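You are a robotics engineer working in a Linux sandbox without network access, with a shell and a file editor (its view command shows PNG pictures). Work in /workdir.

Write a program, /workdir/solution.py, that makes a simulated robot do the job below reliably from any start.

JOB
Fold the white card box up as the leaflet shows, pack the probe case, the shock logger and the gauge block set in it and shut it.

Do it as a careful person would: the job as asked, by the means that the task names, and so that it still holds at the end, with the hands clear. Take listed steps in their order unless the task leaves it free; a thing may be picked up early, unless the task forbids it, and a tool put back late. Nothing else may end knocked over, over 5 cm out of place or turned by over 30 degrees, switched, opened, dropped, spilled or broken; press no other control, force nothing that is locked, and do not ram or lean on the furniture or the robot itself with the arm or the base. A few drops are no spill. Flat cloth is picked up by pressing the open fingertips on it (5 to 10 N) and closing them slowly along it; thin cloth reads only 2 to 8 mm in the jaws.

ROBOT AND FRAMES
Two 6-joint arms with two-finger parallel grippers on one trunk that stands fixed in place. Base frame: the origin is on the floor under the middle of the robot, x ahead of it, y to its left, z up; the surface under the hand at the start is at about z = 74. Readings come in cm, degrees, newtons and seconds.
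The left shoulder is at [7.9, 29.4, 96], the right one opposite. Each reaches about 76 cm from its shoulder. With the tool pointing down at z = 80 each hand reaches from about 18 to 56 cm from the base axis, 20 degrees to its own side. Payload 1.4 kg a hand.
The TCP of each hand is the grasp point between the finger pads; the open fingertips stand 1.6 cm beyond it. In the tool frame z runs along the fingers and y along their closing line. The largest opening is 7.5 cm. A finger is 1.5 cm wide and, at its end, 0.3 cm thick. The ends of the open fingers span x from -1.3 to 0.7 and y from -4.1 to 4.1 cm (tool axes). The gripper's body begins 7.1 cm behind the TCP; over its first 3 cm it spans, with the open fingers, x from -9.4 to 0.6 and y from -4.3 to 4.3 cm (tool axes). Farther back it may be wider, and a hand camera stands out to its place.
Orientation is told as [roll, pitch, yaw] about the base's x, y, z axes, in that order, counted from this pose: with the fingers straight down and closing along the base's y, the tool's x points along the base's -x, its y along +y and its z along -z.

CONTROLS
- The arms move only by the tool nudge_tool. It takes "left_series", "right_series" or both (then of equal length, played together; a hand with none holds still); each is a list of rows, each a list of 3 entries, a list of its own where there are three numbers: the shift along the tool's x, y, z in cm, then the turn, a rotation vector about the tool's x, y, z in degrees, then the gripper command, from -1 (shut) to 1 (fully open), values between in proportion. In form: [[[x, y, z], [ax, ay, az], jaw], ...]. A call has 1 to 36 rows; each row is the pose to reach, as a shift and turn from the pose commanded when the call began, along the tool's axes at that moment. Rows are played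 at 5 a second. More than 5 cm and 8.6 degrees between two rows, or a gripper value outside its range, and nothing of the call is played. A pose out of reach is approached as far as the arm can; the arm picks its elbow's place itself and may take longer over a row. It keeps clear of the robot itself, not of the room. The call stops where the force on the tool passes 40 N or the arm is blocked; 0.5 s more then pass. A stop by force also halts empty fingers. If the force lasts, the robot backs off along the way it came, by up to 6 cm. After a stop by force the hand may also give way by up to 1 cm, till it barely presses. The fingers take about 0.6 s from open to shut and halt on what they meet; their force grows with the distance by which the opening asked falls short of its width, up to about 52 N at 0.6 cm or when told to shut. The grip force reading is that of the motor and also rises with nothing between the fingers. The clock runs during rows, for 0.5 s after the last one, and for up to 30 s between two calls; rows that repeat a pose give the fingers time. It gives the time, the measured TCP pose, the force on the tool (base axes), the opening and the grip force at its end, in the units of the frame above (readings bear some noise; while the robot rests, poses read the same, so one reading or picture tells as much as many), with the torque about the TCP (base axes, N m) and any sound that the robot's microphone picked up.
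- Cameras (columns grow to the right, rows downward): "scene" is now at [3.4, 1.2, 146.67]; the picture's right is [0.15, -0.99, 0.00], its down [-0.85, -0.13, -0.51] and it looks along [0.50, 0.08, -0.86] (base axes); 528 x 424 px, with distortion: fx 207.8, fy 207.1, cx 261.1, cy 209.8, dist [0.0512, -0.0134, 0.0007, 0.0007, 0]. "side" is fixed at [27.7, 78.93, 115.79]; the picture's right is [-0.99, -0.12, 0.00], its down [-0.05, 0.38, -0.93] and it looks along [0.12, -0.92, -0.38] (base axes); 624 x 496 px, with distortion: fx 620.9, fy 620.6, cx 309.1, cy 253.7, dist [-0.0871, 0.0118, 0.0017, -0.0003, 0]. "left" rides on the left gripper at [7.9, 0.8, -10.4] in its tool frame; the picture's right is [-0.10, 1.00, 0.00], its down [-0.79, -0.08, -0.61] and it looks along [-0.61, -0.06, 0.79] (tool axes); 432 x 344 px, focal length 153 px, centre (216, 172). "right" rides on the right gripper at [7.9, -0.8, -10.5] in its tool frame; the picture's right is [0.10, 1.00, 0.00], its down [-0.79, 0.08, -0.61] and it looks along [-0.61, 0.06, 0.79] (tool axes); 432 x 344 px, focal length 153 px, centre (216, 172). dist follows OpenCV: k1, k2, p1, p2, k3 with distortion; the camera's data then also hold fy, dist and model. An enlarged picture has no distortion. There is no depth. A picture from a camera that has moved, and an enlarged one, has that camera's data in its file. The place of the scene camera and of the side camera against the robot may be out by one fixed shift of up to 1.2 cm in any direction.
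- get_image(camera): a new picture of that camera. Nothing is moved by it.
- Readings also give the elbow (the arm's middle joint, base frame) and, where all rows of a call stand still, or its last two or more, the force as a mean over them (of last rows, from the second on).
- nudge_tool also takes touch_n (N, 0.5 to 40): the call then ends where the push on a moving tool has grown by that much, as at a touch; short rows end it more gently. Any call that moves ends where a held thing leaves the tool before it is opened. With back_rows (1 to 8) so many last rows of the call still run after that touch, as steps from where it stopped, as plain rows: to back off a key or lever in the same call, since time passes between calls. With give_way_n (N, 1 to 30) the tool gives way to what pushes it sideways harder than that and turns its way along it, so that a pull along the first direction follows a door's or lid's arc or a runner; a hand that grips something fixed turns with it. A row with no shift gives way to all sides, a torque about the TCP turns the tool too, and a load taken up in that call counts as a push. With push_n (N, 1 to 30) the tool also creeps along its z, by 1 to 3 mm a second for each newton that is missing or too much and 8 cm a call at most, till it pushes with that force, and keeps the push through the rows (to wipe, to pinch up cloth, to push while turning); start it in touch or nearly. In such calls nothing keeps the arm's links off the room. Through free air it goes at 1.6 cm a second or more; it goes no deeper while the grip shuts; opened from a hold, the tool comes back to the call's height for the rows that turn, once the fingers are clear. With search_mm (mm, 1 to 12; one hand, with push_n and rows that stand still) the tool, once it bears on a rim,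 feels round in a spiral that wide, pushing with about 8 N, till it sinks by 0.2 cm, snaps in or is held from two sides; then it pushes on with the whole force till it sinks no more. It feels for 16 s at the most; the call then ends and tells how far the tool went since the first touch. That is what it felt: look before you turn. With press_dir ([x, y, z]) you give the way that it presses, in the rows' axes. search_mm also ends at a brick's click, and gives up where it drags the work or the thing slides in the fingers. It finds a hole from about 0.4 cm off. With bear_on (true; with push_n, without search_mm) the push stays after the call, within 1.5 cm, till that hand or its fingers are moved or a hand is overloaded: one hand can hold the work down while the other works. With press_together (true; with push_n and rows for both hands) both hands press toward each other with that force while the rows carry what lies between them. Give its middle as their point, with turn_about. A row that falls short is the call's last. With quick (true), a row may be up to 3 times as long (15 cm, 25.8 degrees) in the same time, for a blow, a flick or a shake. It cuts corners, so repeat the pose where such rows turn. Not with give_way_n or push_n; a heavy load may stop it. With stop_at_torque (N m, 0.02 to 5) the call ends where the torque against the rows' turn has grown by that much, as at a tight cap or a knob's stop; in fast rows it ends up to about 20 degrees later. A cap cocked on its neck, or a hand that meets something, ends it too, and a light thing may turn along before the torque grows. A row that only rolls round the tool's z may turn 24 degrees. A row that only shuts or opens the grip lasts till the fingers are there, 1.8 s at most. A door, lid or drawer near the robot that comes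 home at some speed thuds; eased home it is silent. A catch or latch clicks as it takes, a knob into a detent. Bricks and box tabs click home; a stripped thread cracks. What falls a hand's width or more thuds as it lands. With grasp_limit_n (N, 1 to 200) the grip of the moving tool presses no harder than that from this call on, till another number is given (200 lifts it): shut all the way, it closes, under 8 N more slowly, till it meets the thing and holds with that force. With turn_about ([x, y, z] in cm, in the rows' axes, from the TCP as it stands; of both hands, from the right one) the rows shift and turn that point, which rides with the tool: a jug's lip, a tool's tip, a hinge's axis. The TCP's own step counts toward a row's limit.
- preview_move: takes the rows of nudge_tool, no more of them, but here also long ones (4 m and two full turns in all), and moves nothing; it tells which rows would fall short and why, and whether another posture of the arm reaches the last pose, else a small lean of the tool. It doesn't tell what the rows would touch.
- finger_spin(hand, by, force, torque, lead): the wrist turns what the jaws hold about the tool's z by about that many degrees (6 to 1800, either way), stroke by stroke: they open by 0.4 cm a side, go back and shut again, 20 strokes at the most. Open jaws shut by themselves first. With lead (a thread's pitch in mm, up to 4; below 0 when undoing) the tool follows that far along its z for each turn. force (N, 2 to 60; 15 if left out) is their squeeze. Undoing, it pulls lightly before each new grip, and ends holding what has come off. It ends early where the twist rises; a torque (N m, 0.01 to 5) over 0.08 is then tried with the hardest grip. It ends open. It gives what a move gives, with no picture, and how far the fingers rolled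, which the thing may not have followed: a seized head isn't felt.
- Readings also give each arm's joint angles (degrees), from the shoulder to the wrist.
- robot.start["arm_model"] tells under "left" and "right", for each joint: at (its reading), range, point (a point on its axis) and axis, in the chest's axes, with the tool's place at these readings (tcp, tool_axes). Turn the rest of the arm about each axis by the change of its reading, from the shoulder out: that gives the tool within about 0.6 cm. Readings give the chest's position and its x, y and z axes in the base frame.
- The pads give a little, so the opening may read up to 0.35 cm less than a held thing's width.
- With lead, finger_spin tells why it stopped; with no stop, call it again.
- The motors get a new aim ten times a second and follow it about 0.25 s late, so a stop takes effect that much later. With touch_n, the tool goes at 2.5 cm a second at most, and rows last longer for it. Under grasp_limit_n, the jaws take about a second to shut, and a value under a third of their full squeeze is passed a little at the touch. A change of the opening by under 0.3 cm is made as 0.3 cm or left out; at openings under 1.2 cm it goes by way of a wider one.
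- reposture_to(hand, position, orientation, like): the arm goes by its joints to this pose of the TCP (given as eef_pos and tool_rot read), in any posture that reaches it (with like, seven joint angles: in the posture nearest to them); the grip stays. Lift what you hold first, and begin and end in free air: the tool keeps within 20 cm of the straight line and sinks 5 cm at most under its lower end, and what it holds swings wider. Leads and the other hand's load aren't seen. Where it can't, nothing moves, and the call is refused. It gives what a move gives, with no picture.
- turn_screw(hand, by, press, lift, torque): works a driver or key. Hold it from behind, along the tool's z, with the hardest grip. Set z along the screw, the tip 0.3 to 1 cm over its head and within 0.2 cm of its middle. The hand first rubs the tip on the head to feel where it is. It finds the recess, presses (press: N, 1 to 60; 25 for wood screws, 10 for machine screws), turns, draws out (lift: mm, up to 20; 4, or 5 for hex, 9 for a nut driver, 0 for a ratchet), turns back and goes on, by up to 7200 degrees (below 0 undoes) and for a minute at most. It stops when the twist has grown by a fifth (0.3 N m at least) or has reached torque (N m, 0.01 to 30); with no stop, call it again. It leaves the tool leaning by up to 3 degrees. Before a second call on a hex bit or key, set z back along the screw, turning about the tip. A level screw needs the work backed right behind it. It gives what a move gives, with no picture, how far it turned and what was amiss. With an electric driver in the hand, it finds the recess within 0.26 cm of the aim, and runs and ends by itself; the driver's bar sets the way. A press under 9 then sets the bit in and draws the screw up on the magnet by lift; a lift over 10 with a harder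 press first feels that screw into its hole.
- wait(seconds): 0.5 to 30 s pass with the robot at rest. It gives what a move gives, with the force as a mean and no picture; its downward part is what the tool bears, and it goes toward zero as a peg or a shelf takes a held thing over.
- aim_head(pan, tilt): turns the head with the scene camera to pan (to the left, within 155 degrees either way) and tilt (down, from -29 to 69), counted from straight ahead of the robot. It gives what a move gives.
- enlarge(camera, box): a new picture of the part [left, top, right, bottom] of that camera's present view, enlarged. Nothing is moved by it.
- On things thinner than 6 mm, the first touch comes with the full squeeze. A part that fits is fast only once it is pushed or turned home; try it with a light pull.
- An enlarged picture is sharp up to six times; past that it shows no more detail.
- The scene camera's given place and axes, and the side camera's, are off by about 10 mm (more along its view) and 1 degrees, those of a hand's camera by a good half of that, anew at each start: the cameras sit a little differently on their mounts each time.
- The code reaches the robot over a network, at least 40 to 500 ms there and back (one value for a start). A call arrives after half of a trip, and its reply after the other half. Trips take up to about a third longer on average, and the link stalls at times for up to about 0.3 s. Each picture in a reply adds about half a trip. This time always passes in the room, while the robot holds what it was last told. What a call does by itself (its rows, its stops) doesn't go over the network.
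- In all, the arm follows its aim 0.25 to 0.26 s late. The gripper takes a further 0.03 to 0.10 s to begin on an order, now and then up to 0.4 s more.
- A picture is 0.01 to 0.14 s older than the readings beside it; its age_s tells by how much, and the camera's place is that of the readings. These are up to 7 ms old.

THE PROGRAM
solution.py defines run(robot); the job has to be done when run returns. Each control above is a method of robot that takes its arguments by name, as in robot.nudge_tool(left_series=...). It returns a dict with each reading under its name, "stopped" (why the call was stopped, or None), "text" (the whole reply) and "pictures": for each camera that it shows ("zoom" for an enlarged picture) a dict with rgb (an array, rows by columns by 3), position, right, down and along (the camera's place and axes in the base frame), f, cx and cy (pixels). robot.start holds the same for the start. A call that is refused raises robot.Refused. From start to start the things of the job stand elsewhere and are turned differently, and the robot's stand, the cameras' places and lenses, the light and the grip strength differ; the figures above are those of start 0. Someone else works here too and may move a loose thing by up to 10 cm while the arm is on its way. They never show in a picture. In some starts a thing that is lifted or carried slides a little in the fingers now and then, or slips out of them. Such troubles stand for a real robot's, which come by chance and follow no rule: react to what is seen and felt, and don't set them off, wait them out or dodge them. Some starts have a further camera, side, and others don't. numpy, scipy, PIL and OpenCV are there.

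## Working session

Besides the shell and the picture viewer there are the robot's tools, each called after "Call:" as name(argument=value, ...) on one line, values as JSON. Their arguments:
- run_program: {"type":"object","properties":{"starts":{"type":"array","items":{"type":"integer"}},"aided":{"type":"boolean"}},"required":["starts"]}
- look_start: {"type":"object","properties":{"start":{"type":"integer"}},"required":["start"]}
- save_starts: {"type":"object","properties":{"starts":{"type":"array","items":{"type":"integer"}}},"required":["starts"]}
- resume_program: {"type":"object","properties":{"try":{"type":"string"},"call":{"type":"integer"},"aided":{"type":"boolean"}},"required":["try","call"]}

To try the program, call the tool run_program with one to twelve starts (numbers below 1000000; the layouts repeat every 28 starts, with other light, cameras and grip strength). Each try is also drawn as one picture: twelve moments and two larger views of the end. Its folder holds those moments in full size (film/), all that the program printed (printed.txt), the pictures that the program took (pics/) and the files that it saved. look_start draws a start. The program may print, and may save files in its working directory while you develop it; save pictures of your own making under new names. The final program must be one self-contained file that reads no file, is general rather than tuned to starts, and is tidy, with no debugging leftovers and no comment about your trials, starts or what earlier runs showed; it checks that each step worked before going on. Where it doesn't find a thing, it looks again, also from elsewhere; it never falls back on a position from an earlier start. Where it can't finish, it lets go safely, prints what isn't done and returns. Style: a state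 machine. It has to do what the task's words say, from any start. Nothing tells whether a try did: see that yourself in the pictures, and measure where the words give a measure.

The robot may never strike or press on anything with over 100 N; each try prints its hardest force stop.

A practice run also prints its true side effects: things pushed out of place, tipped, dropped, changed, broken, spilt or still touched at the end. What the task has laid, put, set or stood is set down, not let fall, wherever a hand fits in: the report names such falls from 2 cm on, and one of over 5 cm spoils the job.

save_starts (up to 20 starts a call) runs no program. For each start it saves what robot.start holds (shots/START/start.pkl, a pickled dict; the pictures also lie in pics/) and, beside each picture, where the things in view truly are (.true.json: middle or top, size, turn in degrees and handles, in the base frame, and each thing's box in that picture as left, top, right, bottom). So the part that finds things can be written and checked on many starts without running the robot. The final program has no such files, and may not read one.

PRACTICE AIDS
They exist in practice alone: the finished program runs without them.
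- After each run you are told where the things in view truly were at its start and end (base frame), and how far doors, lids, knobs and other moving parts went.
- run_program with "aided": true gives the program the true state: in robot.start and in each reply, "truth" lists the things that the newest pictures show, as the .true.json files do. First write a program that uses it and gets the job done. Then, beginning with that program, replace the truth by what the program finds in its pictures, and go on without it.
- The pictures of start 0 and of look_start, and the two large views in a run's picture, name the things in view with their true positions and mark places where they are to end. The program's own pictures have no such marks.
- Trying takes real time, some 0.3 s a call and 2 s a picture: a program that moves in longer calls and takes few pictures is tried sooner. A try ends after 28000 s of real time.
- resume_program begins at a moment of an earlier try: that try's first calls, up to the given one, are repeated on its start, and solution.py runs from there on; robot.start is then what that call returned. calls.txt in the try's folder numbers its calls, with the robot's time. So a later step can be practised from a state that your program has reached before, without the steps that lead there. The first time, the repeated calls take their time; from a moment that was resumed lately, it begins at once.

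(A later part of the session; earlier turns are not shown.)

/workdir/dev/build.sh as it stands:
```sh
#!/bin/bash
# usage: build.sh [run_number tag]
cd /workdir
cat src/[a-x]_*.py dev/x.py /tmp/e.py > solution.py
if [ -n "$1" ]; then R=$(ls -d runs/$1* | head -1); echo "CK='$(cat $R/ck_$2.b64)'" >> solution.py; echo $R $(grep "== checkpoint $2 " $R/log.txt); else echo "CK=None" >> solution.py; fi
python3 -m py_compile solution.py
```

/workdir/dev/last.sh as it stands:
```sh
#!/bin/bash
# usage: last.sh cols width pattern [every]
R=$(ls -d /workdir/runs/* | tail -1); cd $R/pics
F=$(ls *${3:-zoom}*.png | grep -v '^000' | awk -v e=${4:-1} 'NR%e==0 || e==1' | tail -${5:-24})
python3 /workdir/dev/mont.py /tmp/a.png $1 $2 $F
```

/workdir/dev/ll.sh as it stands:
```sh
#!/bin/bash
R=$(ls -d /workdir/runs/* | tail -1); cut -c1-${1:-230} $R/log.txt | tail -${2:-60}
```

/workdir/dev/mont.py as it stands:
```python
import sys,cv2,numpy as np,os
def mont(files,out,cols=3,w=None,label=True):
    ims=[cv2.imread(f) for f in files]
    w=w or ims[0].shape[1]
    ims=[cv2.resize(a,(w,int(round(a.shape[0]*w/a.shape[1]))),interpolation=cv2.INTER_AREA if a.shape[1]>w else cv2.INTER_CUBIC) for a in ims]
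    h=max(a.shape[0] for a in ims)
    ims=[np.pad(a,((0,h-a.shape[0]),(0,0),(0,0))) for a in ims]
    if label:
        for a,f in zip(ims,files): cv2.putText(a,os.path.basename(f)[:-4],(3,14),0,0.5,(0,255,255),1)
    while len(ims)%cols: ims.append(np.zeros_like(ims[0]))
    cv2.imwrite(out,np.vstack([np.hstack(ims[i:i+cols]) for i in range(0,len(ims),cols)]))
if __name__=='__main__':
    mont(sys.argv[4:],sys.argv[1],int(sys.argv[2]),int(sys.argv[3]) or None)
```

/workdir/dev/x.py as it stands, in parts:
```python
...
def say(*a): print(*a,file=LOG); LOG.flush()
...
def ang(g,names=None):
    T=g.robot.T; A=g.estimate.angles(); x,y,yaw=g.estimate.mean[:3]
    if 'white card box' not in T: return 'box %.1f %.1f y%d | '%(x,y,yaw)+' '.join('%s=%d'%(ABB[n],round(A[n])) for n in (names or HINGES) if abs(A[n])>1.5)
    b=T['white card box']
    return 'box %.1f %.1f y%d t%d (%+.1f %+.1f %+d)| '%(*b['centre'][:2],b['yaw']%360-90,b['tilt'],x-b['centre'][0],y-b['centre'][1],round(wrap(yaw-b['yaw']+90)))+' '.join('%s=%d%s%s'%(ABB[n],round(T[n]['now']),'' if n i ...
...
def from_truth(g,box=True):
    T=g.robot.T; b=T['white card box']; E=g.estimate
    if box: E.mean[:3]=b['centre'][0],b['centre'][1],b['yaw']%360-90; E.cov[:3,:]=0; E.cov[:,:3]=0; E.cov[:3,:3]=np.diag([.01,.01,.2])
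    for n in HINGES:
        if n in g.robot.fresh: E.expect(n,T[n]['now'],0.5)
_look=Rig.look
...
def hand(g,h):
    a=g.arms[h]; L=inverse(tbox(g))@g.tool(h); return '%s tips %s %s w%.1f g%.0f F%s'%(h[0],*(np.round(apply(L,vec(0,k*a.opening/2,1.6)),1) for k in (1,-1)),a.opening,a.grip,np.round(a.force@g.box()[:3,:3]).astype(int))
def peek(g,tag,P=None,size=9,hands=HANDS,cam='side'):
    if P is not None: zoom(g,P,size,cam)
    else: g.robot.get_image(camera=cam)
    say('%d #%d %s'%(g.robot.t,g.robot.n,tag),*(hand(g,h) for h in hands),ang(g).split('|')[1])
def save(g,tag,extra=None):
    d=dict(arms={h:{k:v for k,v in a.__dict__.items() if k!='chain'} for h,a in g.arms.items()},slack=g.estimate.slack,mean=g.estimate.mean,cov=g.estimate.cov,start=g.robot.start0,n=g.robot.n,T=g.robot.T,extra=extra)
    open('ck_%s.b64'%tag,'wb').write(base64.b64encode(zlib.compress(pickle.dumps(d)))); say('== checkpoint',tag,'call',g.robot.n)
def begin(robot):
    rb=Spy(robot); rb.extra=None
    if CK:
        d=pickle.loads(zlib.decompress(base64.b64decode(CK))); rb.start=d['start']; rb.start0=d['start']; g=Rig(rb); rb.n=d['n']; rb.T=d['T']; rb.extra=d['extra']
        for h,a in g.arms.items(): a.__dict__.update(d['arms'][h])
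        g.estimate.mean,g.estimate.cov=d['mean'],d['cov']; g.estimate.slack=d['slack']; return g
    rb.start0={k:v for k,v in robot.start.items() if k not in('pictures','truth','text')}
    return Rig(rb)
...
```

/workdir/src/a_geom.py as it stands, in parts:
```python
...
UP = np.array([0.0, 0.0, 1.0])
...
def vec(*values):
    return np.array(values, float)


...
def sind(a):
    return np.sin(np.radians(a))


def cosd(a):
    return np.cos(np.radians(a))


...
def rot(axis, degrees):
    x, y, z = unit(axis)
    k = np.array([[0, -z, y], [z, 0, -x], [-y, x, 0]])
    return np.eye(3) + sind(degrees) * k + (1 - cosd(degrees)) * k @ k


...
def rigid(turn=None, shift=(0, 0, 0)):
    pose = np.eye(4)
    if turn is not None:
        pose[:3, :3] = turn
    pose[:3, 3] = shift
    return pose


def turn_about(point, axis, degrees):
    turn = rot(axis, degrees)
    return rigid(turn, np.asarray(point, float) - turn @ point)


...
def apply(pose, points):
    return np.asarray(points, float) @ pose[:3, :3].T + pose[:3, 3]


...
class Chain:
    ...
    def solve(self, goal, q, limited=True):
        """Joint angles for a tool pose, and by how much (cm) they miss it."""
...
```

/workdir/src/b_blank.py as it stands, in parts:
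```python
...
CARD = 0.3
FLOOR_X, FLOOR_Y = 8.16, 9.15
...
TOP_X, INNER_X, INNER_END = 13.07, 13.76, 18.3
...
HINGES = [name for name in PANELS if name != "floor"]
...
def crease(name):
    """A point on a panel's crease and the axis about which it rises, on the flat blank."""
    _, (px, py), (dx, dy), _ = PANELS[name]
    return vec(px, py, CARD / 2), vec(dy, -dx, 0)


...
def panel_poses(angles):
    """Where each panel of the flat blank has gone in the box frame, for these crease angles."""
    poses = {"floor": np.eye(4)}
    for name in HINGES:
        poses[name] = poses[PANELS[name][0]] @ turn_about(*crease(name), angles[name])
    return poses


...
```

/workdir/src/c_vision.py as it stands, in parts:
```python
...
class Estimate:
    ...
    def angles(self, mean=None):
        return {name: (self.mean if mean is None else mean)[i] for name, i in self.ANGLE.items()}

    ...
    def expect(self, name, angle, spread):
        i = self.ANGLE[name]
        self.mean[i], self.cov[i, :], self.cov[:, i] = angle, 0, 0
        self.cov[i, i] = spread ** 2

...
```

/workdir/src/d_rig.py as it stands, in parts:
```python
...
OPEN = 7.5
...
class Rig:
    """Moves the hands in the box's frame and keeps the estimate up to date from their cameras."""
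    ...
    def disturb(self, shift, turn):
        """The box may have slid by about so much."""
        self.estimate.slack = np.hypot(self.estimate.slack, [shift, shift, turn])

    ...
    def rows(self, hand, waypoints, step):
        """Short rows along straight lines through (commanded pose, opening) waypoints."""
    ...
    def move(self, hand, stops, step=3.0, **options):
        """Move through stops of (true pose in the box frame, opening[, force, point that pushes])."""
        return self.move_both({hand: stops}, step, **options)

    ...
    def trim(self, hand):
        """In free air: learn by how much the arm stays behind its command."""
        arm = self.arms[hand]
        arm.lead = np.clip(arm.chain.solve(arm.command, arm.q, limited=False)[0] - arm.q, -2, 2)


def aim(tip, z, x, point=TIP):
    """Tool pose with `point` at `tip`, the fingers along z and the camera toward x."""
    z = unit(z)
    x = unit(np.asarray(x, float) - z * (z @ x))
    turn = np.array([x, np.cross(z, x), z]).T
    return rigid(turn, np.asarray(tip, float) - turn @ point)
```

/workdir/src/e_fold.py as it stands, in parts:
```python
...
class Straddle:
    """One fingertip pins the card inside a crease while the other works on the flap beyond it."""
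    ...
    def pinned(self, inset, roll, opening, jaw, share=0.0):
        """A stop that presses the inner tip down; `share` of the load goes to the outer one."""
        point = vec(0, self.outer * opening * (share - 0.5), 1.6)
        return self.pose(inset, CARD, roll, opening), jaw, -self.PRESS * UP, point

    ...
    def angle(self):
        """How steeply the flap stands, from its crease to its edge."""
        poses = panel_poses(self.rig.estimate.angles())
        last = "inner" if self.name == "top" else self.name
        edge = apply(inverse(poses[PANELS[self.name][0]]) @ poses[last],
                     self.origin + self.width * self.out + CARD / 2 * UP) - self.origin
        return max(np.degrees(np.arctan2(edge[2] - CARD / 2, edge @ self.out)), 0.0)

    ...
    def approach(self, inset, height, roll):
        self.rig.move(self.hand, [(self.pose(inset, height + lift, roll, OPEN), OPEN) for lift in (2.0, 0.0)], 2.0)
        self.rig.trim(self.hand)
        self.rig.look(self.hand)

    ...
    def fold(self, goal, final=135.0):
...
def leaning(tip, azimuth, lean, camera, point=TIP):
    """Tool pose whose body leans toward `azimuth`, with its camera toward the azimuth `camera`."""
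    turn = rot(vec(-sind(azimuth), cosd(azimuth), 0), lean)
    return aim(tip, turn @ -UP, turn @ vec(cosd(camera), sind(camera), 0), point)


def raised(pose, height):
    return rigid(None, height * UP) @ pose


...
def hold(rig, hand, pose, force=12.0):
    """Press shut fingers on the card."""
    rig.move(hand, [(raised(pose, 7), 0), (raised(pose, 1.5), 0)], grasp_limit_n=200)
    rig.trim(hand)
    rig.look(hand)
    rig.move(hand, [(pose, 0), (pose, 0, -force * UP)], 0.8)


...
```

```bash
cd /workdir && dev/ll.sh 180 70; dev/last.sh 4 330 zoom 1 12
```

```text
247 #133 look l m0.70/100 box 40.9 -14.4 y90 t0 (+0.1 +0.4 +0)| s+=79 s-=79
252 #136 front ear+ l tips [5.3 6.8 2.3] [5.3 6.8 2.3] w0.0 g38 F[1 0 1]  s+=77 fe+=142(0) s-=79
256 #138 look l m0.82/227 box 40.9 -14.4 y90 t0 (+0.1 +0.5 +0)| s+=76(79) fe+=77(0) s-=79
259 #140 look l m0.74/65 box 40.9 -14.4 y90 t0 (+0.1 +0.5 +0)| s+=76(79) fe+=77(0) s-=79
265 #142 front ear- l tips [ 5.5 -6.6  2.1] [ 5.5 -6.6  2.1] w0.0 g38 F[2 2 2]  s+=76(79) fe+=77(0) s-=74(79) fe-=135(0)
268 #144 look l m0.81/119 box 40.9 -14.4 y90 t0 (+0.2 +0.5 +1)| s+=76(79) fe+=77(0) s-=73(79) fe-=71(57)
== checkpoint ears call 146
276 #148 look r m0.54/81 box 40.8 -14.5 y90 t0 (-0.1 +0.4 +0)| s+=76(79) fe+=77(0) s-=73(79) fe-=71(57)
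279 #150 look r m0.63/75 box 40.8 -14.5 y90 t0 (-0.1 +0.4 +0)| s+=76(79) fe+=77(0) s-=73(79) fe-=71(57)
290 #153 held r tips [17.5  1.9  2.2] [13.7  1.9  0.2] w4.4 g11 F[ 3  1 14]  T=8(0) I=24(0) s+=76(79) fe+=77(0) s-=73(79) fe-=71(57)
294 #156 look r m0.55/83 box 40.9 -14.5 y90 t0 (-0.3 +0.3 +0)| T=0(6) I=6(-1) s+=76(79) fe+=76(0) s-=73(79) fe-=71(58)
298 #158 look r m0.65/77 box 40.9 -14.5 y90 t0 (-0.3 +0.3 +0)| T=0(5) I=6(0) s+=76(79) fe+=76(0) s-=73(79) fe-=71(58)
309 #161 held r tips [16.8  2.4  3. ] [13.2  2.4  0. ] w4.7 g9 F[ 3  2 14]  T=14(5) I=38(0) s+=76(79) fe+=76(0) s-=73(79) fe-=71(58)
314 #164 look r m0.48/74 box 40.9 -15.0 y89 t0 (-0.3 +0.8 +1)| T=4(15) I=16(0) s+=76(79) fe+=76(0) s-=73(79) fe-=71(58)
317 #166 look r m0.66/80 box 40.9 -15.0 y89 t0 (-0.1 +0.3 +1)| T=4(15) I=16(3) s+=76(79) fe+=76(0) s-=73(79) fe-=71(58)
329 #169 held r tips [16.6  2.5  2.8] [13.4  2.4  0.1] w4.2 g6 F[ 1  1 17]  T=11(15) I=55(3) s+=76(79) fe+=76(0) s-=73(79) fe-=71(58)
333 #172 look r m0.55/89 box 41.2 -14.9 y88 t0 (+0.3 +0.0 +1)| T=3(15) I=26(4) s+=76(79) fe+=76(0) s-=73(79) fe-=71(58)
337 #174 look r m0.58/70 box 41.2 -14.9 y88 t0 (+0.4 +0.1 +1)| T=3(15) I=26(5) s+=76 fe+=76(0) s-=73(79) fe-=71(58)
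348 #177 held r tips [13.6  1.7  0.2] [13.4  1.7  0. ] w0.2 g40 F[ 0  0 13]  T=13 I=116(5) s+=76 fe+=76(0) s-=73(79) fe-=71(58)
353 #180 look r m0.57/92 box 41.2 -15.1 y88 t0 (+0.7 -0.1 +0)| T=6(54) I=62(7) s+=76 fe+=76(0) s-=73(79) fe-=71(58)
355 #182 look r m0.52/78 box 41.2 -15.1 y88 t0 (+0.7 -0.1 +0)| T=6(54) I=62(7) s+=76 fe+=76(0) s-=73(79) fe-=71(58)
365 #185 135 r tips [11.3  1.   2.3] [10.1  1.1  0. ] w2.6 g0 F[ 3  0 14]  T=11(54) I=130(7) s+=76 fe+=77(0) s-=73(79) fe-=73(58)
371 #187 crushed r tips [11.6  1.1  1.3] [10.4  1.2  0.9] w1.2 g23 F[-4  3 18]  T=2(54) I=144(7) s+=76(79) fe+=77(0) s-=72(79) fe-=75(58)
377 #190 look r m0.57/92 box 41.2 -15.4 y88 t0 (+0.9 -0.2 +0)| T=6(72) I=83(9) s+=76(79) fe+=77(0) s-=72(79) fe-=71(58)
== checkpoint hook call 190
```

View /tmp/a.png

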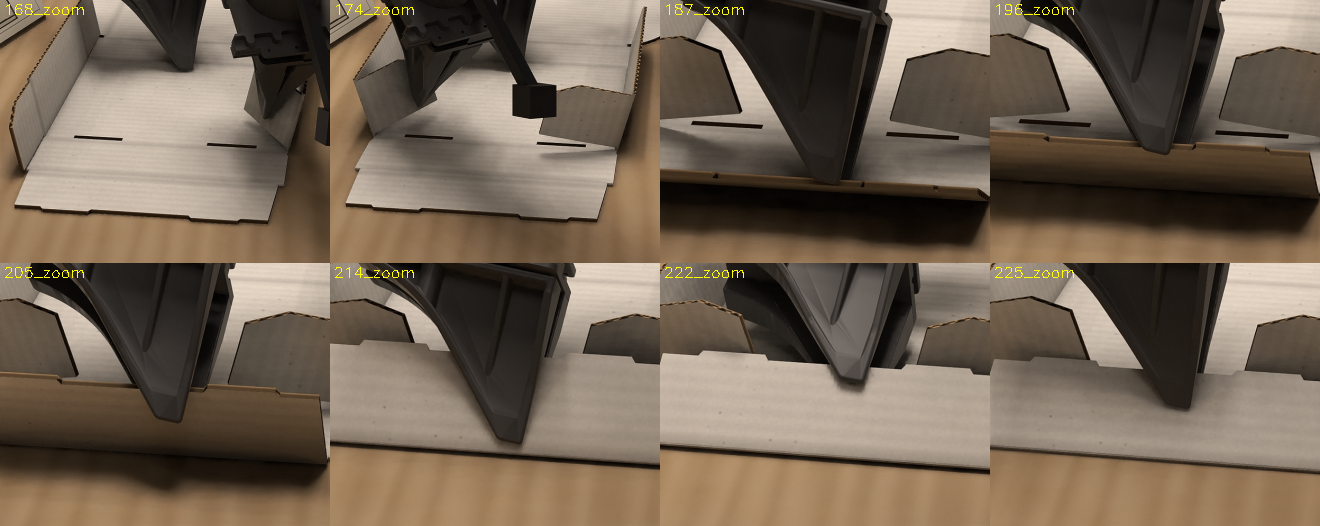

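```bash
cd /workdir
cat >> dev/x.py <<'EOF'
CHEAT=False
def look(g,hand,*a,**k):
    r=_look(g,hand,*a,**k); say('%d #%d look %s m%.2f/%d'%(g.robot.t,g.robot.n,hand[0],*r),ang(g))
    if CHEAT: from_truth(g,False)
    return r
Rig.look=look
def allcheat(g):
    for n in HINGES:
        if n in g.robot.T: g.estimate.expect(n,g.robot.T[n]['now'],1.0)
EOF
cat >> src/e_fold.py <<'EOF'


def tilt_front(rig, hand):
    """Pin the floor and tip the front wall up by its standing inner wall."""
    grip, arm = Straddle(rig, hand, "front", 1.5, 5.8, (0, 1, 0), 10.0), rig.arms[hand]
    inner = panel_poses(rig.estimate.angles())["inner"]
    reach = apply(inner, [(INNER_X, 0, 0), (INNER_END, 0, 0)])[:, 0].max() - FLOOR_X
    inset = OPEN - reach - 0.8
    grip.approach(inset, 6.0, 0)
    rig.move(hand, [(grip.pose(inset, CARD, 0, OPEN), OPEN), grip.pinned(inset, 0, OPEN, OPEN)], 1.0)
    inset = grip.inset()
    stops = [grip.pinned(inset, roll, inset + reach - 0.6 * (roll / 45) ** 2, 0) for roll in (0, 0, 8, 16, 24, 32, 39, 46, 46)]
    rig.move(hand, stops, 3.0, grasp_limit_n=7)
    DBG(None, 'tilted')
    inset = grip.inset()
    rig.move(hand, [(grip.pose(inset, 0.6, 40, arm.opening), arm.opening), (grip.pose(inset, 0.9, 25, OPEN), OPEN),
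                    (grip.pose(inset, 2.0, 15, OPEN), OPEN), (grip.pose(inset + 0.5, 9.0, 10, OPEN), OPEN)], 2.0)
    rig.disturb(0.7, 2.0)
    rig.look(hand, {"front": (0, 60)})


def roll_front(rig, hand, pitch=12.0):
    """Raise the front wall, roll its inner wall over the ears and squeeze the tabs home."""
    def pose(outer, lean, opening):
        turn = rot((0, 1, 0), lean) @ rot((-1, 0, 0), pitch)
        return aim(vec(outer[0], 1.0, outer[1]), turn @ -UP, turn @ vec(0, 1, 0), vec(0, opening / 2, 1.6))

    def behind(front, radius):
        return apply(turn_about(*crease("front"), front), vec(FLOOR_X + radius, 0, 0))[[0, 2]]

    def pressing(front, hook, radius, push):
        bent = 85 + 5 * (hook - 90) / 90
        inner = panel_poses({**rig.estimate.angles(), "front": front, "top": hook - bent, "inner": bent})["inner"]
        way = apply(inner, vec(INNER_X + 2.8, 0, 0))[[0, 2]] - behind(front, radius)
        opening = np.linalg.norm(way)
        return (pose(behind(front, radius), np.degrees(np.arctan2(way[1], -way[0])), opening), opening,
                -push * UP, vec(0, -opening / 2, 1.6))

    first = rig.angle("front")
    start = behind(first, 5.6)
    rig.move(hand, [(pose(start + (2.0, 9), 25, OPEN), OPEN), (pose(start + (1.6, 3), 25, OPEN), OPEN)], grasp_limit_n=200)
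    rig.trim(hand)
    rig.look(hand)
    rig.move(hand, [(pose((start[0] + 1.2, 0.8), 25, OPEN), OPEN), (pose((start[0] - 0.6, 0.8), 25, OPEN), OPEN)], 0.8)
    DBG(None, 'under')
    rig.move(hand, [(pose(behind(front, 3.8), 25, OPEN), OPEN) for front in (35, 50, 65, 80)], 0.8)
    DBG(None, 'raised')
    above = pressing(80, 75, 3.6, 0)
    rig.move(hand, [(pose(behind(80, 3.6), 42, 6.5), 6.5), above], 0.8)
    DBG(None, 'above')
    for series in ([(80, 95, 3.6, 2), (80, 110, 3.3, 4)], [(81, 125, 3.0, 5)], [(83, 140, 2.8, 5)], [(86, 155, 2.6, 4)],
                   [(88, 168, 2.5, 3)], [(90, 180, 2.3, 3)]):
        stops = [pressing(*a) for a in series]
        rig.move(hand, stops, 0.6)
        DBG(None, 'h%d %s' % (series[-1][1], apply(stops[-1][0], stops[-1][3]).round(1)))
    end = stops[-1][0]
    rig.move(hand, [(end, 0, -4 * UP)] * 4, 0.5)
    DBG(None, 'shut')
    rig.move(hand, [(end, 3)] * 2 + [(raised(end, 7), 3)], 1.5)
    DBG(None, 'free')
EOF
cat > /tmp/e.py <<'EOF'
def run(robot):
    global DBG,CHEAT
    g=begin(robot); rb=g.robot; CHEAT=True; allcheat(g)
    DBG=lambda s,t: peek(g,t,vec(9,0,3),9,['right'])
    g.look('right')
    tilt_front(g,'right')
    hold(g,'right',leaning([-5,0,CARD],180,35,120))
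    save(g,'tilt')
    DBG=lambda s,t: peek(g,t,vec(9,0,3),11,['left'])
    roll_front(g,'left')
    save(g,'front')
EOF
dev/build.sh 039 hook; python3 -c "
import numpy as np
z=-np.array([0,0,1.]); x=np.array([0,1.,0]); print(np.cross(z,x))"
```

```text
runs/039_start0 == checkpoint hook call 190
[1. 0. 0.]
```

Call:
resume_program(try="039_start0", call=190, aided=true)

```text
start 0: the program crashed; ended at 429 s after 34 calls; force stops 0; side effects: cal box is still touched; cal box front is still touched; cal box roll is still touched; cal box inner is still touched; picture: runs/040_start0/film.png
truly, at the start (base frame, cm): white card box middle [39.1, -13.5, 74.1], turned 180.0 degrees; probe case middle [40.9, 23.1, 75.4], turned -91.0 degrees; white card box inside top [39.1, -13.7, 74.3], turned 180.0 degrees; shock logger middle [33.2, 22.9, 75.4], turned -84.0 degrees; gauge block set middle [48.6, 23.4, 75.3], turned -86.0 degrees; white card box right front ear middle [27.6, -2.6, 74.1], turned to -0.0 degrees (shut 90.0, open 0.0); white card box right side middle [27.5, -13.4, 74.1], turned to 0.0 degrees (shut 90.0, open 0.0); white card box front wall middle [39.2, -2.9, 74.1], turned to -0.0 degrees (shut 90.0, open 0.0); white card box wall top middle [39.2, -0.1, 74.1], turned to -0.0 degrees (shut 90.0, open 0.0); goods tray middle [40.9, 23.1, 74.5], turned -88.0 degrees; white card box inner wall middle [39.2, 2.7, 74.1], turned to 0.0 degrees (shut 90.0, open 0.0); white card box right back ear middle [27.4, -24.0, 74.1], turned to 0.0 degrees (shut 90.0, open 0.0); white card box back wall middle [39.0, -24.1, 74.1], turned to -0.0 degrees (shut 90.0, open 0.0); white card box left front ear middle [50.8, -2.8, 74.1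], turned to -0.0 degrees (shut 90.0, open 0.0); white card box left side middle [50.7, -13.6, 74.1], turned to 0.0 degrees (shut 90.0, open 0.0); white card box right lid wing middle [28.3, -34.4, 74.1], turned to 0.0 degrees (shut 90.0, open 0.0)
truly, at the end (base frame, cm): white card box middle [41.2, -15.0, 74.1], turned 178.0 degrees; probe case middle [40.9, 23.1, 75.4], turned -91.0 degrees; white card box inside top [41.2, -15.2, 74.3], turned 178.0 degrees; shock logger middle [33.2, 22.9, 75.4], turned -84.0 degrees; gauge block set middle [48.6, 23.4, 75.3], turned -86.0 degrees; white card box front wall middle [41.5, -5.2, 76.0], turned to 48.1 degrees (shut 90.0, open 0.0); white card box inner wall middle [41.5, -5.6, 78.5], turned to 121.5 degrees (shut 90.0, open 0.0); white card box wall top middle [41.6, -3.4, 78.1], turned to 6.3 degrees (shut 90.0, open 0.0); white card box back wall middle [40.8, -25.6, 74.1], turned to 0.1 degrees (shut 90.0, open 0.0); white card box right front ear middle [34.1, -8.2, 77.2], turned to 116.3 degrees (shut 90.0, open 0.0); white card box left front ear middle [48.7, -8.7, 77.2], turned to 115.6 degrees (shut 90.0, open 0.0); white card box left back ear middle [50.6, -25.9, 76.5], turned to -0.2 degrees (shut 90.0, open 0.0); white card box left side middle [51.0, -15.3, 76.5], turned to 73.9 degrees (shut 90.0, open 0.0); white card box right back ear middle [31.0, -25.2, 76.5], turned to -0.7 degrees (shut 90.0, open 0.0); white card box right side middle [31.4, -14.7, 76.5], turned to 74.7 degrees (shut 90.0, open 0.0); white card box lid middle [40.5, -35.7, 74.2], turned to -0.1 degrees (shut 90.0, open 0.0)
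truly, parts that move: white card box right front ear turns from 90 (shut) to 0 (open) degrees: -0 at the start, -0.8 to 141.8 on the way, 116.3 at the end; white card box right side turns from 90 (shut) to 0 (open) degrees: 0 at the start, 0 to 78.6 on the way, 74.7 at the end; white card box front wall turns from 90 (shut) to 0 (open) degrees: -0 at the start, -1.4 to 48.3 on the way, 48.1 at the end; white card box wall top turns from 90 (shut) to 0 (open) degrees: -0 at the start, -0 to 13.7 on the way, 6.3 at the end; white card box inner wall turns from 90 (shut) to 0 (open) degrees: 0 at the start, 0 to 144.5 on the way, 121.5 at the end; white card box right back ear turns from 90 (shut) to 0 (open) degrees: 0 at the start, -0.8 to 0 on the way, -0.7 at the end; white card box back wall turns from 90 (shut) to 0 (open) degrees: -0 at the start, -0.2 to 0.1 on the way, 0.1 at the end; white card box left front ear turns from 90 (shut) to 0 (open) degrees: -0 at the start, -0.2 to 135.4 on the way, 115.6 at the end
Traceback (most recent call last):
  File "solution.py", line 1114, in run
    roll_front(g,'left')
    ~~~~~~~~~~^^^^^^^^^^
  File "solution.py", line 1031, in roll_front
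    rig.move(hand, [(end, 3)] * 2 + [(raised(end, 7), 3)], 1.5)
    ~~~~~~~~^^^^^^^^^^^^^^^^^^^^^^^^^^^^^^^^^^^^^^^^^^^^^^^^^^^
  File "solution.py", line 746, in move
    return self.move_both({hand: stops}, step, **options)
           ~~~~~~~~~~~~~~^^^^^^^^^^^^^^^^^^^^^^^^^^^^^^^^
  File "solution.py", line 751, in move_both
    waypoints = [(self.order(hand, box @ pose, *([box[:3, :3] @ load[0], *load[1:]] if load else [])), opening)
                  ~~~~~~~~~~^^^^^^^^^^^^^^^^^^^^^^^^^^^^^^^^^^^^^^^^^^^^^^^^^^^^^^^^^^^^^^^^^^^^^^^^^
  File "solution.py", line 704, in order
    raise Trouble("the %s hand cannot reach %s" % (hand, pose[:3, 3].round()))
<run_path>.Trouble: the left hand cannot reach [40. -7. 85.]
```

```bash
cd /workdir && dev/ll.sh 190 70; dev/last.sh 4 330 zoom 1 12
```

```text
377 #191 look r m0.54/93 box 41.2 -15.4 y88 t0 (+1.0 +0.0 +0)| T=6 I=83 s+=76 fe+=77 s-=72 fe-=71
379 #193 look r m0.61/110 box 41.2 -15.4 y88 t0 (+1.0 +0.1 +0)| T=6 I=83 s+=76 fe+=77 s-=72 fe-=71
386 #197 tilted r tips [10.6  0.5  3.1] [7.7 0.6 0.1] w4.2 g0 F[-1  0 15]  F=6(0) T=13(6) I=144(83) s+=76 fe+=81(77) s-=72 fe-=81(71)
390 #199 look r m0.83/99 box 41.3 -14.9 y87 t0 (+0.2 +0.2 +1)| F=3(8) T=4 I=75(83) s+=75 fe+=77 s-=72 fe-=71
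393 #201 look r m0.84/106 box 41.3 -14.9 y87 t0 (+0.1 +0.3 +1)| F=3 T=4? I=75? s+=75 fe+=77 s-=72 fe-=71
== checkpoint tilt call 202
401 #204 look l m0.81/104 box 41.3 -14.9 y87 t0 (+0.1 +0.1 +1)| F=3 T=4 I=75 s+=75 fe+=77 s-=72 fe-=71
403 #206 under l tips [13.7  1.2  0.5] [6.9 1.1 3.6] w7.5 g0 F[2 3 1]  F=4 T=4 I=75 s+=75 fe+=77 s-=72 fe-=71
407 #208 raised l tips [13.1  1.3  2.3] [6.  0.9 4.5] w7.5 g0 F[ 3 -3 -1]  F=20(3) T=5 I=75 s+=75 fe+=77 s-=72 fe-=71
411 #210 above l tips [10.7  1.3  1.5] [8.1 1.2 5. ] w4.4 g31 F[4 1 0]  F=32(3) T=0(4) I=76 s+=75 fe+=77 s-=72 fe-=71
414 #212 h110 [6.1 1.  5.3] l tips [11.7  1.4  0.6] [7.9 1.4 2.7] w4.3 g50 F[4 3 0]  F=28(3) T=6 I=97(75) s+=75 fe+=77 s-=72 fe-=71
417 #214 h125 [6.  1.  4.5] l tips [12.   1.5  0.3] [8.  1.5 1.9] w4.3 g49 F[3 1 1]  F=26(3) T=6 I=106(75) s+=75 fe+=77 s-=72 fe-=73
419 #216 h140 [6.1 1.  3.7] l tips [12.5  1.5  0.3] [8.2 1.5 1.1] w4.3 g48 F[2 1 0]  F=27(3) T=6 I=117(75) s+=75 fe+=83(77) s-=74 fe-=83(71)
421 #218 h155 [6.4 1.  3. ] l tips [12.7  1.5  0.7] [8.4 1.6 0.8] w4.3 g47 F[9 6 1]  F=32(3) T=6 I=122(75) s+=75 fe+=89(77) s-=74 fe-=89(71)
424 #220 h168 [6.8 1.  2.5] l tips [12.6  1.6  1.6] [8.3 1.6 0.9] w4.3 g47 F[7 3 1]  F=43(3) T=6 I=122(75) s+=75 fe+=104(77) s-=74 fe-=103(71)
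425 #222 h180 [7.3 1.  2.3] l tips [12.8  1.9  1.7] [8.7 1.9 0.6] w4.3 g46 F[6 3 2]  F=48(3) T=6 I=122(75) s+=75 fe+=117(77) s-=74 fe-=116(71)
428 #224 shut l tips [12.5  1.6  2.1] [8.3 1.6 1. ] w4.3 g46 F[ 1 -2  3]  F=48(3) T=6 I=122(75) s+=75 fe+=116(77) s-=74 fe-=116(71)
```

View /tmp/a.png

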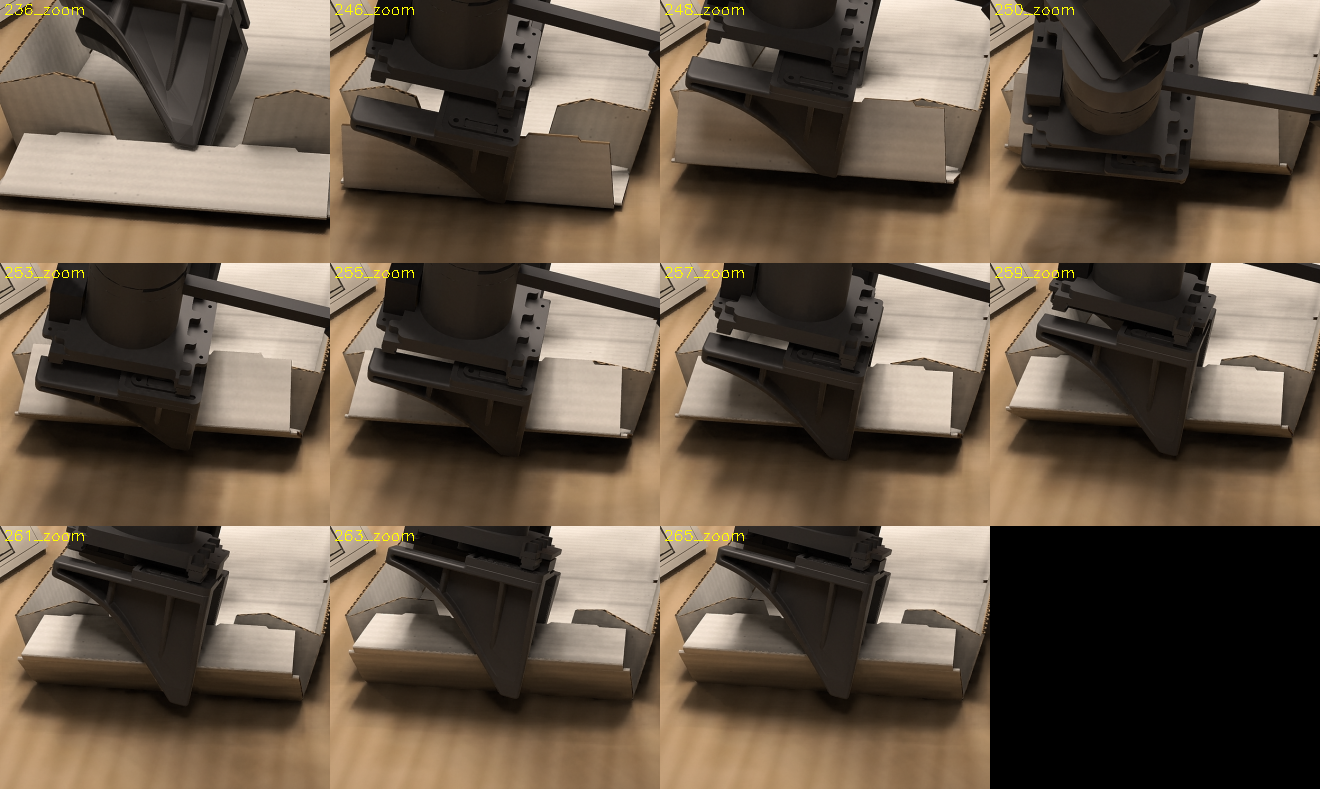

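```bash
cd /workdir && cat > /tmp/e.py <<'EOF'
def run(robot):
    global DBG,CHEAT
    g=begin(robot); rb=g.robot; CHEAT=True; allcheat(g); h='left'
    g.look('right')
    hold(g,'right',leaning([-5,0,CARD],180,35,120))
    save(g,'hold')
    pitch=12
    def pose(outer, lean, opening):
        turn = rot((0, 1, 0), lean) @ rot((-1, 0, 0), pitch)
        return aim(vec(outer[0], 1.0, outer[1]), turn @ -UP, turn @ vec(0, 1, 0), vec(0, opening / 2, 1.6))
    def behind(front, radius,off=0):
        return apply(turn_about(*crease("front"), front), vec(FLOOR_X + radius, 0, -off))[[0, 2]]
    g.move(h, [(pose((15.8,11), 20, OPEN), OPEN), (pose((15.3,4), 20, OPEN), OPEN)], grasp_limit_n=200); g.trim(h); g.look(h)
    nt=rb.rb.nudge_tool
    def go(P,lean,tag):
        g.move(h,[(pose(p,lean,OPEN),OPEN) for p in P],0.8); a=g.arms[h]
        peek(g,tag+' aim %s'%np.round(P[-1],1),vec(9,0,3),11,['left']); say('     dq',a.chain.solve(a.command,a.q,limited=False)[0]-a.q)
    go([(15,0.3),(13.9,0.2)],20,'touch')
    go([(13.2,0.2)],20,'press')
    for F,r,off in ((10,5.0,.1),(20,5.0,.1),(32,5.0,.2),(45,4.8,.3),(60,4.4,.2),(72,4.0,.1),(82,3.8,0)):
        go([behind(F,r,off)],20,'F%d'%F)
    save(g,'up')
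EOF
dev/build.sh 039 hook
```

```text
runs/039_start0 == checkpoint hook call 190
```

Call:
resume_program(try="039_start0", call=190, aided=true)

```text
start 0: the program ran to its end; ended at 405 s after 25 calls; force stops 0; side effects: cal box is still touched; cal box inner is still touched; picture: runs/041_start0/film.png
truly, at the start (base frame, cm): white card box middle [39.1, -13.5, 74.1], turned 180.0 degrees; probe case middle [40.9, 23.1, 75.4], turned -91.0 degrees; white card box inside top [39.1, -13.7, 74.3], turned 180.0 degrees; shock logger middle [33.2, 22.9, 75.4], turned -84.0 degrees; gauge block set middle [48.6, 23.4, 75.3], turned -86.0 degrees; white card box right front ear middle [27.6, -2.6, 74.1], turned to -0.0 degrees (shut 90.0, open 0.0); white card box right side middle [27.5, -13.4, 74.1], turned to 0.0 degrees (shut 90.0, open 0.0); white card box front wall middle [39.2, -2.9, 74.1], turned to -0.0 degrees (shut 90.0, open 0.0); white card box wall top middle [39.2, -0.1, 74.1], turned to -0.0 degrees (shut 90.0, open 0.0); goods tray middle [40.9, 23.1, 74.5], turned -88.0 degrees; white card box inner wall middle [39.2, 2.7, 74.1], turned to 0.0 degrees (shut 90.0, open 0.0); white card box right back ear middle [27.4, -24.0, 74.1], turned to 0.0 degrees (shut 90.0, open 0.0); white card box back wall middle [39.0, -24.1, 74.1], turned to -0.0 degrees (shut 90.0, open 0.0); white card box left front ear middle [50.8, -2.8, 74.1], turned to -0.0 degrees (shut 90.0, open 0.0); white card box left side middle [50.7, -13.6, 74.1], turned to 0.0 degrees (shut 90.0, open 0.0); white card box right lid wing middle [28.3, -34.4, 74.1], turned to 0.0 degrees (shut 90.0, open 0.0)
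truly, at the end (base frame, cm): white card box middle [41.2, -15.4, 74.1], turned 178.0 degrees; probe case middle [40.9, 23.1, 75.4], turned -91.0 degrees; white card box inside top [41.2, -15.6, 74.3], turned 178.0 degrees; shock logger middle [33.2, 22.9, 75.4], turned -84.0 degrees; gauge block set middle [48.6, 23.4, 75.3], turned -86.0 degrees; white card box back wall middle [40.8, -26.0, 74.1], turned to 0.1 degrees (shut 90.0, open 0.0); white card box inner wall middle [41.7, -3.7, 75.9], turned to 132.5 degrees (shut 90.0, open 0.0); white card box right front ear middle [34.5, -6.6, 77.2], turned to 76.6 degrees (shut 90.0, open 0.0); white card box front wall middle [41.6, -4.8, 74.3], turned to 3.4 degrees (shut 90.0, open 0.0); white card box wall top middle [41.7, -2.0, 74.5], turned to 10.4 degrees (shut 90.0, open 0.0); white card box left front ear middle [48.7, -7.1, 77.3], turned to 75.5 degrees (shut 90.0, open 0.0); white card box left back ear middle [50.7, -26.3, 76.5], turned to -0.2 degrees (shut 90.0, open 0.0); white card box left side middle [51.1, -15.8, 76.5], turned to 72.3 degrees (shut 90.0, open 0.0); white card box right back ear middle [31.0, -25.6, 76.5], turned to -0.7 degrees (shut 90.0, open 0.0); white card box right side middle [31.4, -15.0, 76.5], turned to 75.5 degrees (shut 90.0, open 0.0); white card box lid middle [40.4, -36.1, 74.2], turned to -0.1 degrees (shut 90.0, open 0.0)
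truly, parts that move: white card box right front ear turns from 90 (shut) to 0 (open) degrees: -0 at the start, -0 to 76.7 on the way, 76.6 at the end; white card box right side turns from 90 (shut) to 0 (open) degrees: 0 at the start, 0 to 75.5 on the way, 75.5 at the end; white card box front wall turns from 90 (shut) to 0 (open) degrees: -0 at the start, -0 to 6.6 on the way, 3.4 at the end; white card box wall top turns from 90 (shut) to 0 (open) degrees: -0 at the start, -0 to 10.4 on the way, 10.4 at the end; white card box inner wall turns from 90 (shut) to 0 (open) degrees: 0 at the start, 0 to 132.5 on the way, 132.5 at the end; white card box right back ear turns from 90 (shut) to 0 (open) degrees: 0 at the start, -0.7 to 0 on the way, -0.7 at the end; white card box back wall turns from 90 (shut) to 0 (open) degrees: -0 at the start, -0 to 0.1 on the way, 0.1 at the end; white card box left front ear turns from 90 (shut) to 0 (open) degrees: -0 at the start, -0 to 75.5 on the way, 75.5 at the end
```

```bash
cd /workdir && dev/ll.sh 190 70; dev/last.sh 4 330 zoom 1 8
```

```text
377 #191 look r m0.53/92 box 41.2 -15.4 y88 t0 (+1.0 +0.0 +0)| T=6 I=83 s+=76 fe+=77 s-=72 fe-=71
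380 #193 look r m0.71/85 box 41.2 -15.4 y88 t0 (+0.9 +0.1 -1)| T=6? I=83? s+=76 fe+=77 s-=72 fe-=71
== checkpoint hold call 194
387 #196 look l m0.63/134 box 41.2 -15.4 y88 t0 (+0.6 -0.1 +0)| T=6 I=83 s+=76 fe+=77 s-=72 fe-=71
391 #199 touch aim [13.9  0.2] l tips [14.4  0.5  0.5] [7.3 0.5 2.9] w7.5 g0 F[2 2 0]  T=6 I=83 s+=76 fe+=77 s-=72 fe-=71
     dq [ 0.52  0.54 -0.45 -0.74 -0.46  0.37]
393 #201 press aim [13.2  0.2] l tips [13.9  0.6  0.4] [6.8 0.5 2.8] w7.5 g0 F[4 5 3]  T=6 I=83 s+=76 fe+=77 s-=72 fe-=71
     dq [ 0.55  0.53 -0.48 -1.11 -0.79  0.32]
394 #203 F10 aim [13.1  0.8] l tips [13.8  0.6  0.4] [6.7 0.5 2.9] w7.5 g0 F[3 3 1]  T=6 I=83 s+=76 fe+=77 s-=72 fe-=71
     dq [ 0.56 -0.08 -0.75 -0.25 -0.61  0.39]
396 #205 F20 aim [12.9  1.6] l tips [13.8  0.6  0.8] [6.7 0.6 3.2] w7.5 g0 F[ 1  1 -2]  T=6 I=83 s+=76 fe+=77 s-=72 fe-=71
     dq [ 0.6  -0.67 -0.81  0.05 -0.81  0.53]
398 #207 F32 aim [12.6  2.5] l tips [13.8  0.7  1.3] [6.6 0.6 3.5] w7.5 g0 F[ 0 -2 -3]  F=6(0) T=6 I=83 s+=76 fe+=77 s-=72 fe-=71
     dq [ 0.71 -1.19 -0.76 -0.31 -1.23  0.72]
399 #209 F45 aim [11.9  3.2] l tips [13.7  0.8  1.8] [6.5 0.7 3.9] w7.5 g0 F[ 2 -1 -2]  F=6(0) T=6 I=83 s+=76 fe+=77 s-=72 fe-=71
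     dq [ 0.94 -1.13 -1.15 -0.95 -1.95  0.86]
401 #211 F60 aim [10.7  3.8] l tips [13.   0.9  2.8] [5.8 0.7 4.8] w7.5 g0 F[ 0 -3 -1]  F=4(0) T=9 I=104(83) s+=76 fe+=77 s-=72 fe-=71
     dq [ 1.05 -0.38 -1.19 -2.4  -2.43  1.06]
403 #213 F72 aim [9.6 3.9] l tips [11.3  0.7  3.4] [4.1 0.6 5.6] w7.5 g0 F[7 5 2]  F=4(0) T=10(6) I=125(83) s+=76 fe+=77 s-=72 fe-=71
     dq [ 0.76  0.04 -0.89 -1.97 -1.96  0.63]
404 #215 F82 aim [8.8 3.9] l tips [10.2  0.6  3.5] [3.  0.5 5.8] w7.5 g0 F[3 2 1]  F=3(0) T=10(6) I=132(83) s+=76 fe+=77 s-=72 fe-=76(71)
     dq [ 0.68  0.17 -0.99 -1.32 -1.6   0.68]
== checkpoint up call 215
```

View /tmp/a.png

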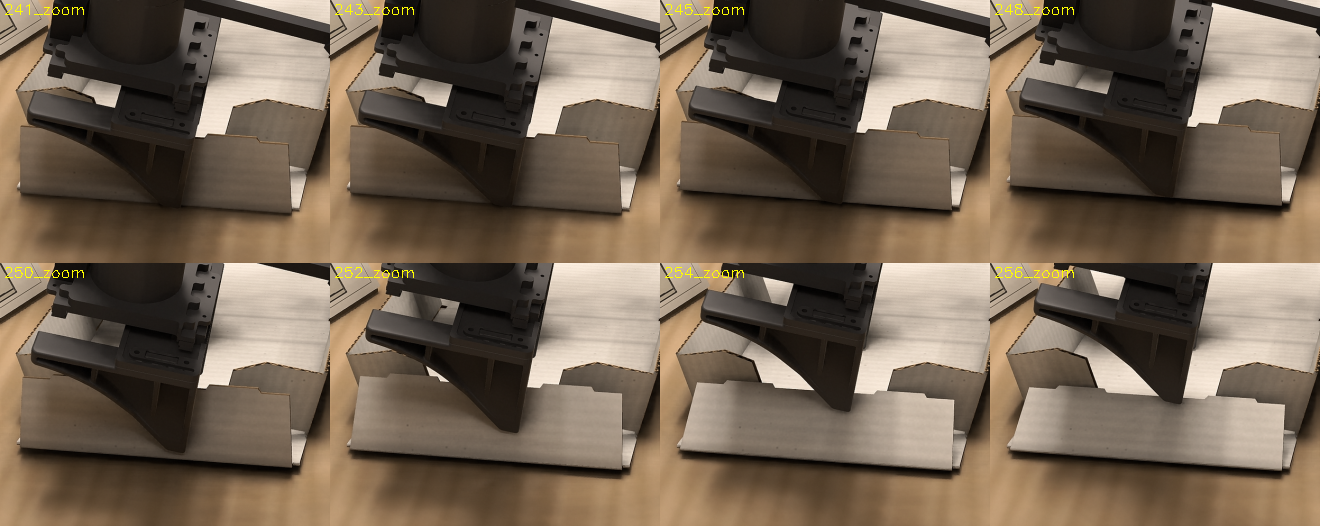

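```bash
cd /workdir
python3 - <<'EOF'
s=open('src/e_fold.py').read()
a=s.index('def tilt_front'); b=s.index('def roll_front')
s=s[:a]+s[b:]
a=s.index('    first = rig.angle("front")'); b=s.index("    for series in ([(80, 95")
s=s[:a]+'''    def pushing(outer, force):
        return pose(outer, 38, OPEN), OPEN, vec(force[0], 0, force[1]), vec(0, OPEN / 2, 1.6)

    rig.move(hand, [(pose((18.0, 11), 38, OPEN), OPEN), (pose((17.0, 3.5), 38, OPEN), OPEN)], grasp_limit_n=200)
    rig.trim(hand)
    rig.look(hand)
    rig.move(hand, [pushing((16.0, 0.4), (0, 0)), pushing((14.0, 0.2), (-2, 0)), pushing((13.9, 0.2), (-6, 0))], 0.8)
    DBG(None, 'press')
    rig.move(hand, [pushing((13.7, 1.3), (-6, 1))], 0.8)
    DBG(None, 'lift')
    rig.move(hand, [pushing((12.4, 1.5), (-4, 1.5))], 0.8)
    DBG(None, 'under')
    rig.move(hand, [pushing(behind(front, 4.0), (-3 * sind(front), 3 * cosd(front))) for front in (35, 50, 65, 82)], 0.8)
    DBG(None, 'raised')
    SAVE('raised')
    above = pressing(82, 55, 3.9, 0)
    rig.move(hand, [above], 0.8)
    DBG(None, 'above')
'''+s[b:]
s=s.replace("([(80, 95, 3.6, 2), (80, 110, 3.3, 4)]","([(82, 75, 3.8, 1), (82, 95, 3.6, 2)], [(81, 110, 3.3, 3)]")
s=s.replace("bent = 85 + 5 * (hook - 90) / 90","bent = min(hook - 8, 125)")
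s=s.replace("(raised(end, 7), 3)], 1.5)","(rigid(None, (1, 1, 6)) @ rigid(None, end[:3, 3]) @ rigid(pose((0, 0), 15, 1)[:3, :3]), 3)], 1.5)")
open('src/e_fold.py','w').write(s)
EOF
cat >> dev/x.py <<'EOF'
def SAVE(t): pass
MV=open('moves.txt','w')
_play=Rig.play
def play(g,rows,**o):
    q0={h:g.arms[h].q.copy() for h in rows}; r=_play(g,rows,**o)
    for h,series in rows.items():
        a=g.arms[h]; qs=[a.chain.solve(p,a.q,limited=False)[0] for p,_ in series[-4:]]
        print(h,int(r),len(series),*np.round(np.r_[q0[h],qs[0],qs[-1],a.q,a.force],3),file=MV); MV.flush()
    return r
Rig.play=play
EOF
cat > /tmp/e.py <<'EOF'
def run(robot):
    global DBG,CHEAT,SAVE
    g=begin(robot); rb=g.robot; CHEAT=True; allcheat(g); SAVE=lambda t: save(g,t)
    Straddle(g,'right','top',1.5,5.23,[0,1,0],pitch=10,room=3.8).fold(50,150)
    hold(g,'right',leaning([-5,0,CARD],180,35,120))
    save(g,'hold')
    DBG=lambda s,t: peek(g,t,vec(9,0,3),11,['left'])
    roll_front(g,'left')
    save(g,'front')
EOF
dev/build.sh 039 ears
```

```text
runs/039_start0 == checkpoint ears call 146
```

Call:
resume_program(try="039_start0", call=146, aided=true)

```text
start 0: the program ran to its end; ended at 397 s after 64 calls; force stops 0; side effects: cal box inner is still touched; picture: runs/042_start0/film.png
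truly, at the start (base frame, cm): white card box middle [39.1, -13.5, 74.1], turned 180.0 degrees; probe case middle [40.9, 23.1, 75.4], turned -91.0 degrees; white card box inside top [39.1, -13.7, 74.3], turned 180.0 degrees; shock logger middle [33.2, 22.9, 75.4], turned -84.0 degrees; gauge block set middle [48.6, 23.4, 75.3], turned -86.0 degrees; white card box right front ear middle [27.6, -2.6, 74.1], turned to -0.0 degrees (shut 90.0, open 0.0); white card box right side middle [27.5, -13.4, 74.1], turned to 0.0 degrees (shut 90.0, open 0.0); white card box front wall middle [39.2, -2.9, 74.1], turned to -0.0 degrees (shut 90.0, open 0.0); white card box wall top middle [39.2, -0.1, 74.1], turned to -0.0 degrees (shut 90.0, open 0.0); goods tray middle [40.9, 23.1, 74.5], turned -88.0 degrees; white card box inner wall middle [39.2, 2.7, 74.1], turned to 0.0 degrees (shut 90.0, open 0.0); white card box right back ear middle [27.4, -24.0, 74.1], turned to 0.0 degrees (shut 90.0, open 0.0); white card box back wall middle [39.0, -24.1, 74.1], turned to -0.0 degrees (shut 90.0, open 0.0); white card box left front ear middle [50.8, -2.8, 74.1], turned to -0.0 degrees (shut 90.0, open 0.0); white card box left side middle [50.7, -13.6, 74.1], turned to 0.0 degrees (shut 90.0, open 0.0); white card box right lid wing middle [28.3, -34.4, 74.1], turned to 0.0 degrees (shut 90.0, open 0.0)
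truly, at the end (base frame, cm): white card box middle [40.8, -20.2, 74.2], turned -180.0 degrees; probe case middle [40.9, 23.1, 75.4], turned -91.0 degrees; white card box inside top [40.8, -20.4, 74.3], turned -180.0 degrees; shock logger middle [33.2, 22.9, 75.4], turned -84.0 degrees; gauge block set middle [48.6, 23.4, 75.3], turned -86.0 degrees; white card box inner wall middle [40.8, -7.2, 80.1], turned to 23.9 degrees (shut 90.0, open 0.0); white card box wall top middle [40.8, -8.0, 77.5], turned to 14.2 degrees (shut 90.0, open 0.0); white card box back wall middle [40.8, -30.9, 74.2], turned to 0.2 degrees (shut 90.0, open 0.0); white card box front wall middle [40.8, -10.1, 75.7], turned to 37.9 degrees (shut 90.0, open 0.0); white card box right front ear middle [33.7, -11.8, 77.4], turned to 76.6 degrees (shut 90.0, open 0.0); white card box left side middle [50.8, -20.2, 76.5], turned to 70.7 degrees (shut 90.0, open 0.0); white card box right side middle [31.0, -20.3, 76.5], turned to 73.4 degrees (shut 90.0, open 0.0); white card box left front ear middle [48.1, -11.5, 77.4], turned to 71.2 degrees (shut 90.0, open 0.0); white card box left back ear middle [50.8, -30.8, 76.4], turned to -0.1 degrees (shut 90.0, open 0.0); white card box right back ear middle [31.0, -30.9, 76.5], turned to -0.7 degrees (shut 90.0, open 0.0); white card box lid middle [40.9, -41.0, 74.2], turned to -0.0 degrees (shut 90.0, open 0.0)
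truly, parts that move: white card box right front ear turns from 90 (shut) to 0 (open) degrees: -0 at the start, -0.8 to 141.8 on the way, 76.6 at the end; white card box right side turns from 90 (shut) to 0 (open) degrees: 0 at the start, 0 to 78.6 on the way, 73.4 at the end; white card box front wall turns from 90 (shut) to 0 (open) degrees: -0 at the start, -0.9 to 73.8 on the way, 37.9 at the end; white card box wall top turns from 90 (shut) to 0 (open) degrees: -0 at the start, -0 to 45.7 on the way, 14.2 at the end; white card box inner wall turns from 90 (shut) to 0 (open) degrees: 0 at the start, 0 to 83 on the way, 23.9 at the end; white card box right back ear turns from 90 (shut) to 0 (open) degrees: 0 at the start, -0.8 to 0 on the way, -0.7 at the end; white card box back wall turns from 90 (shut) to 0 (open) degrees: -0 at the start, -0.1 to 2.7 on the way, 0.2 at the end; white card box left front ear turns from 90 (shut) to 0 (open) degrees: -0 at the start, -0.2 to 135.4 on the way, 71.2 at the end
```

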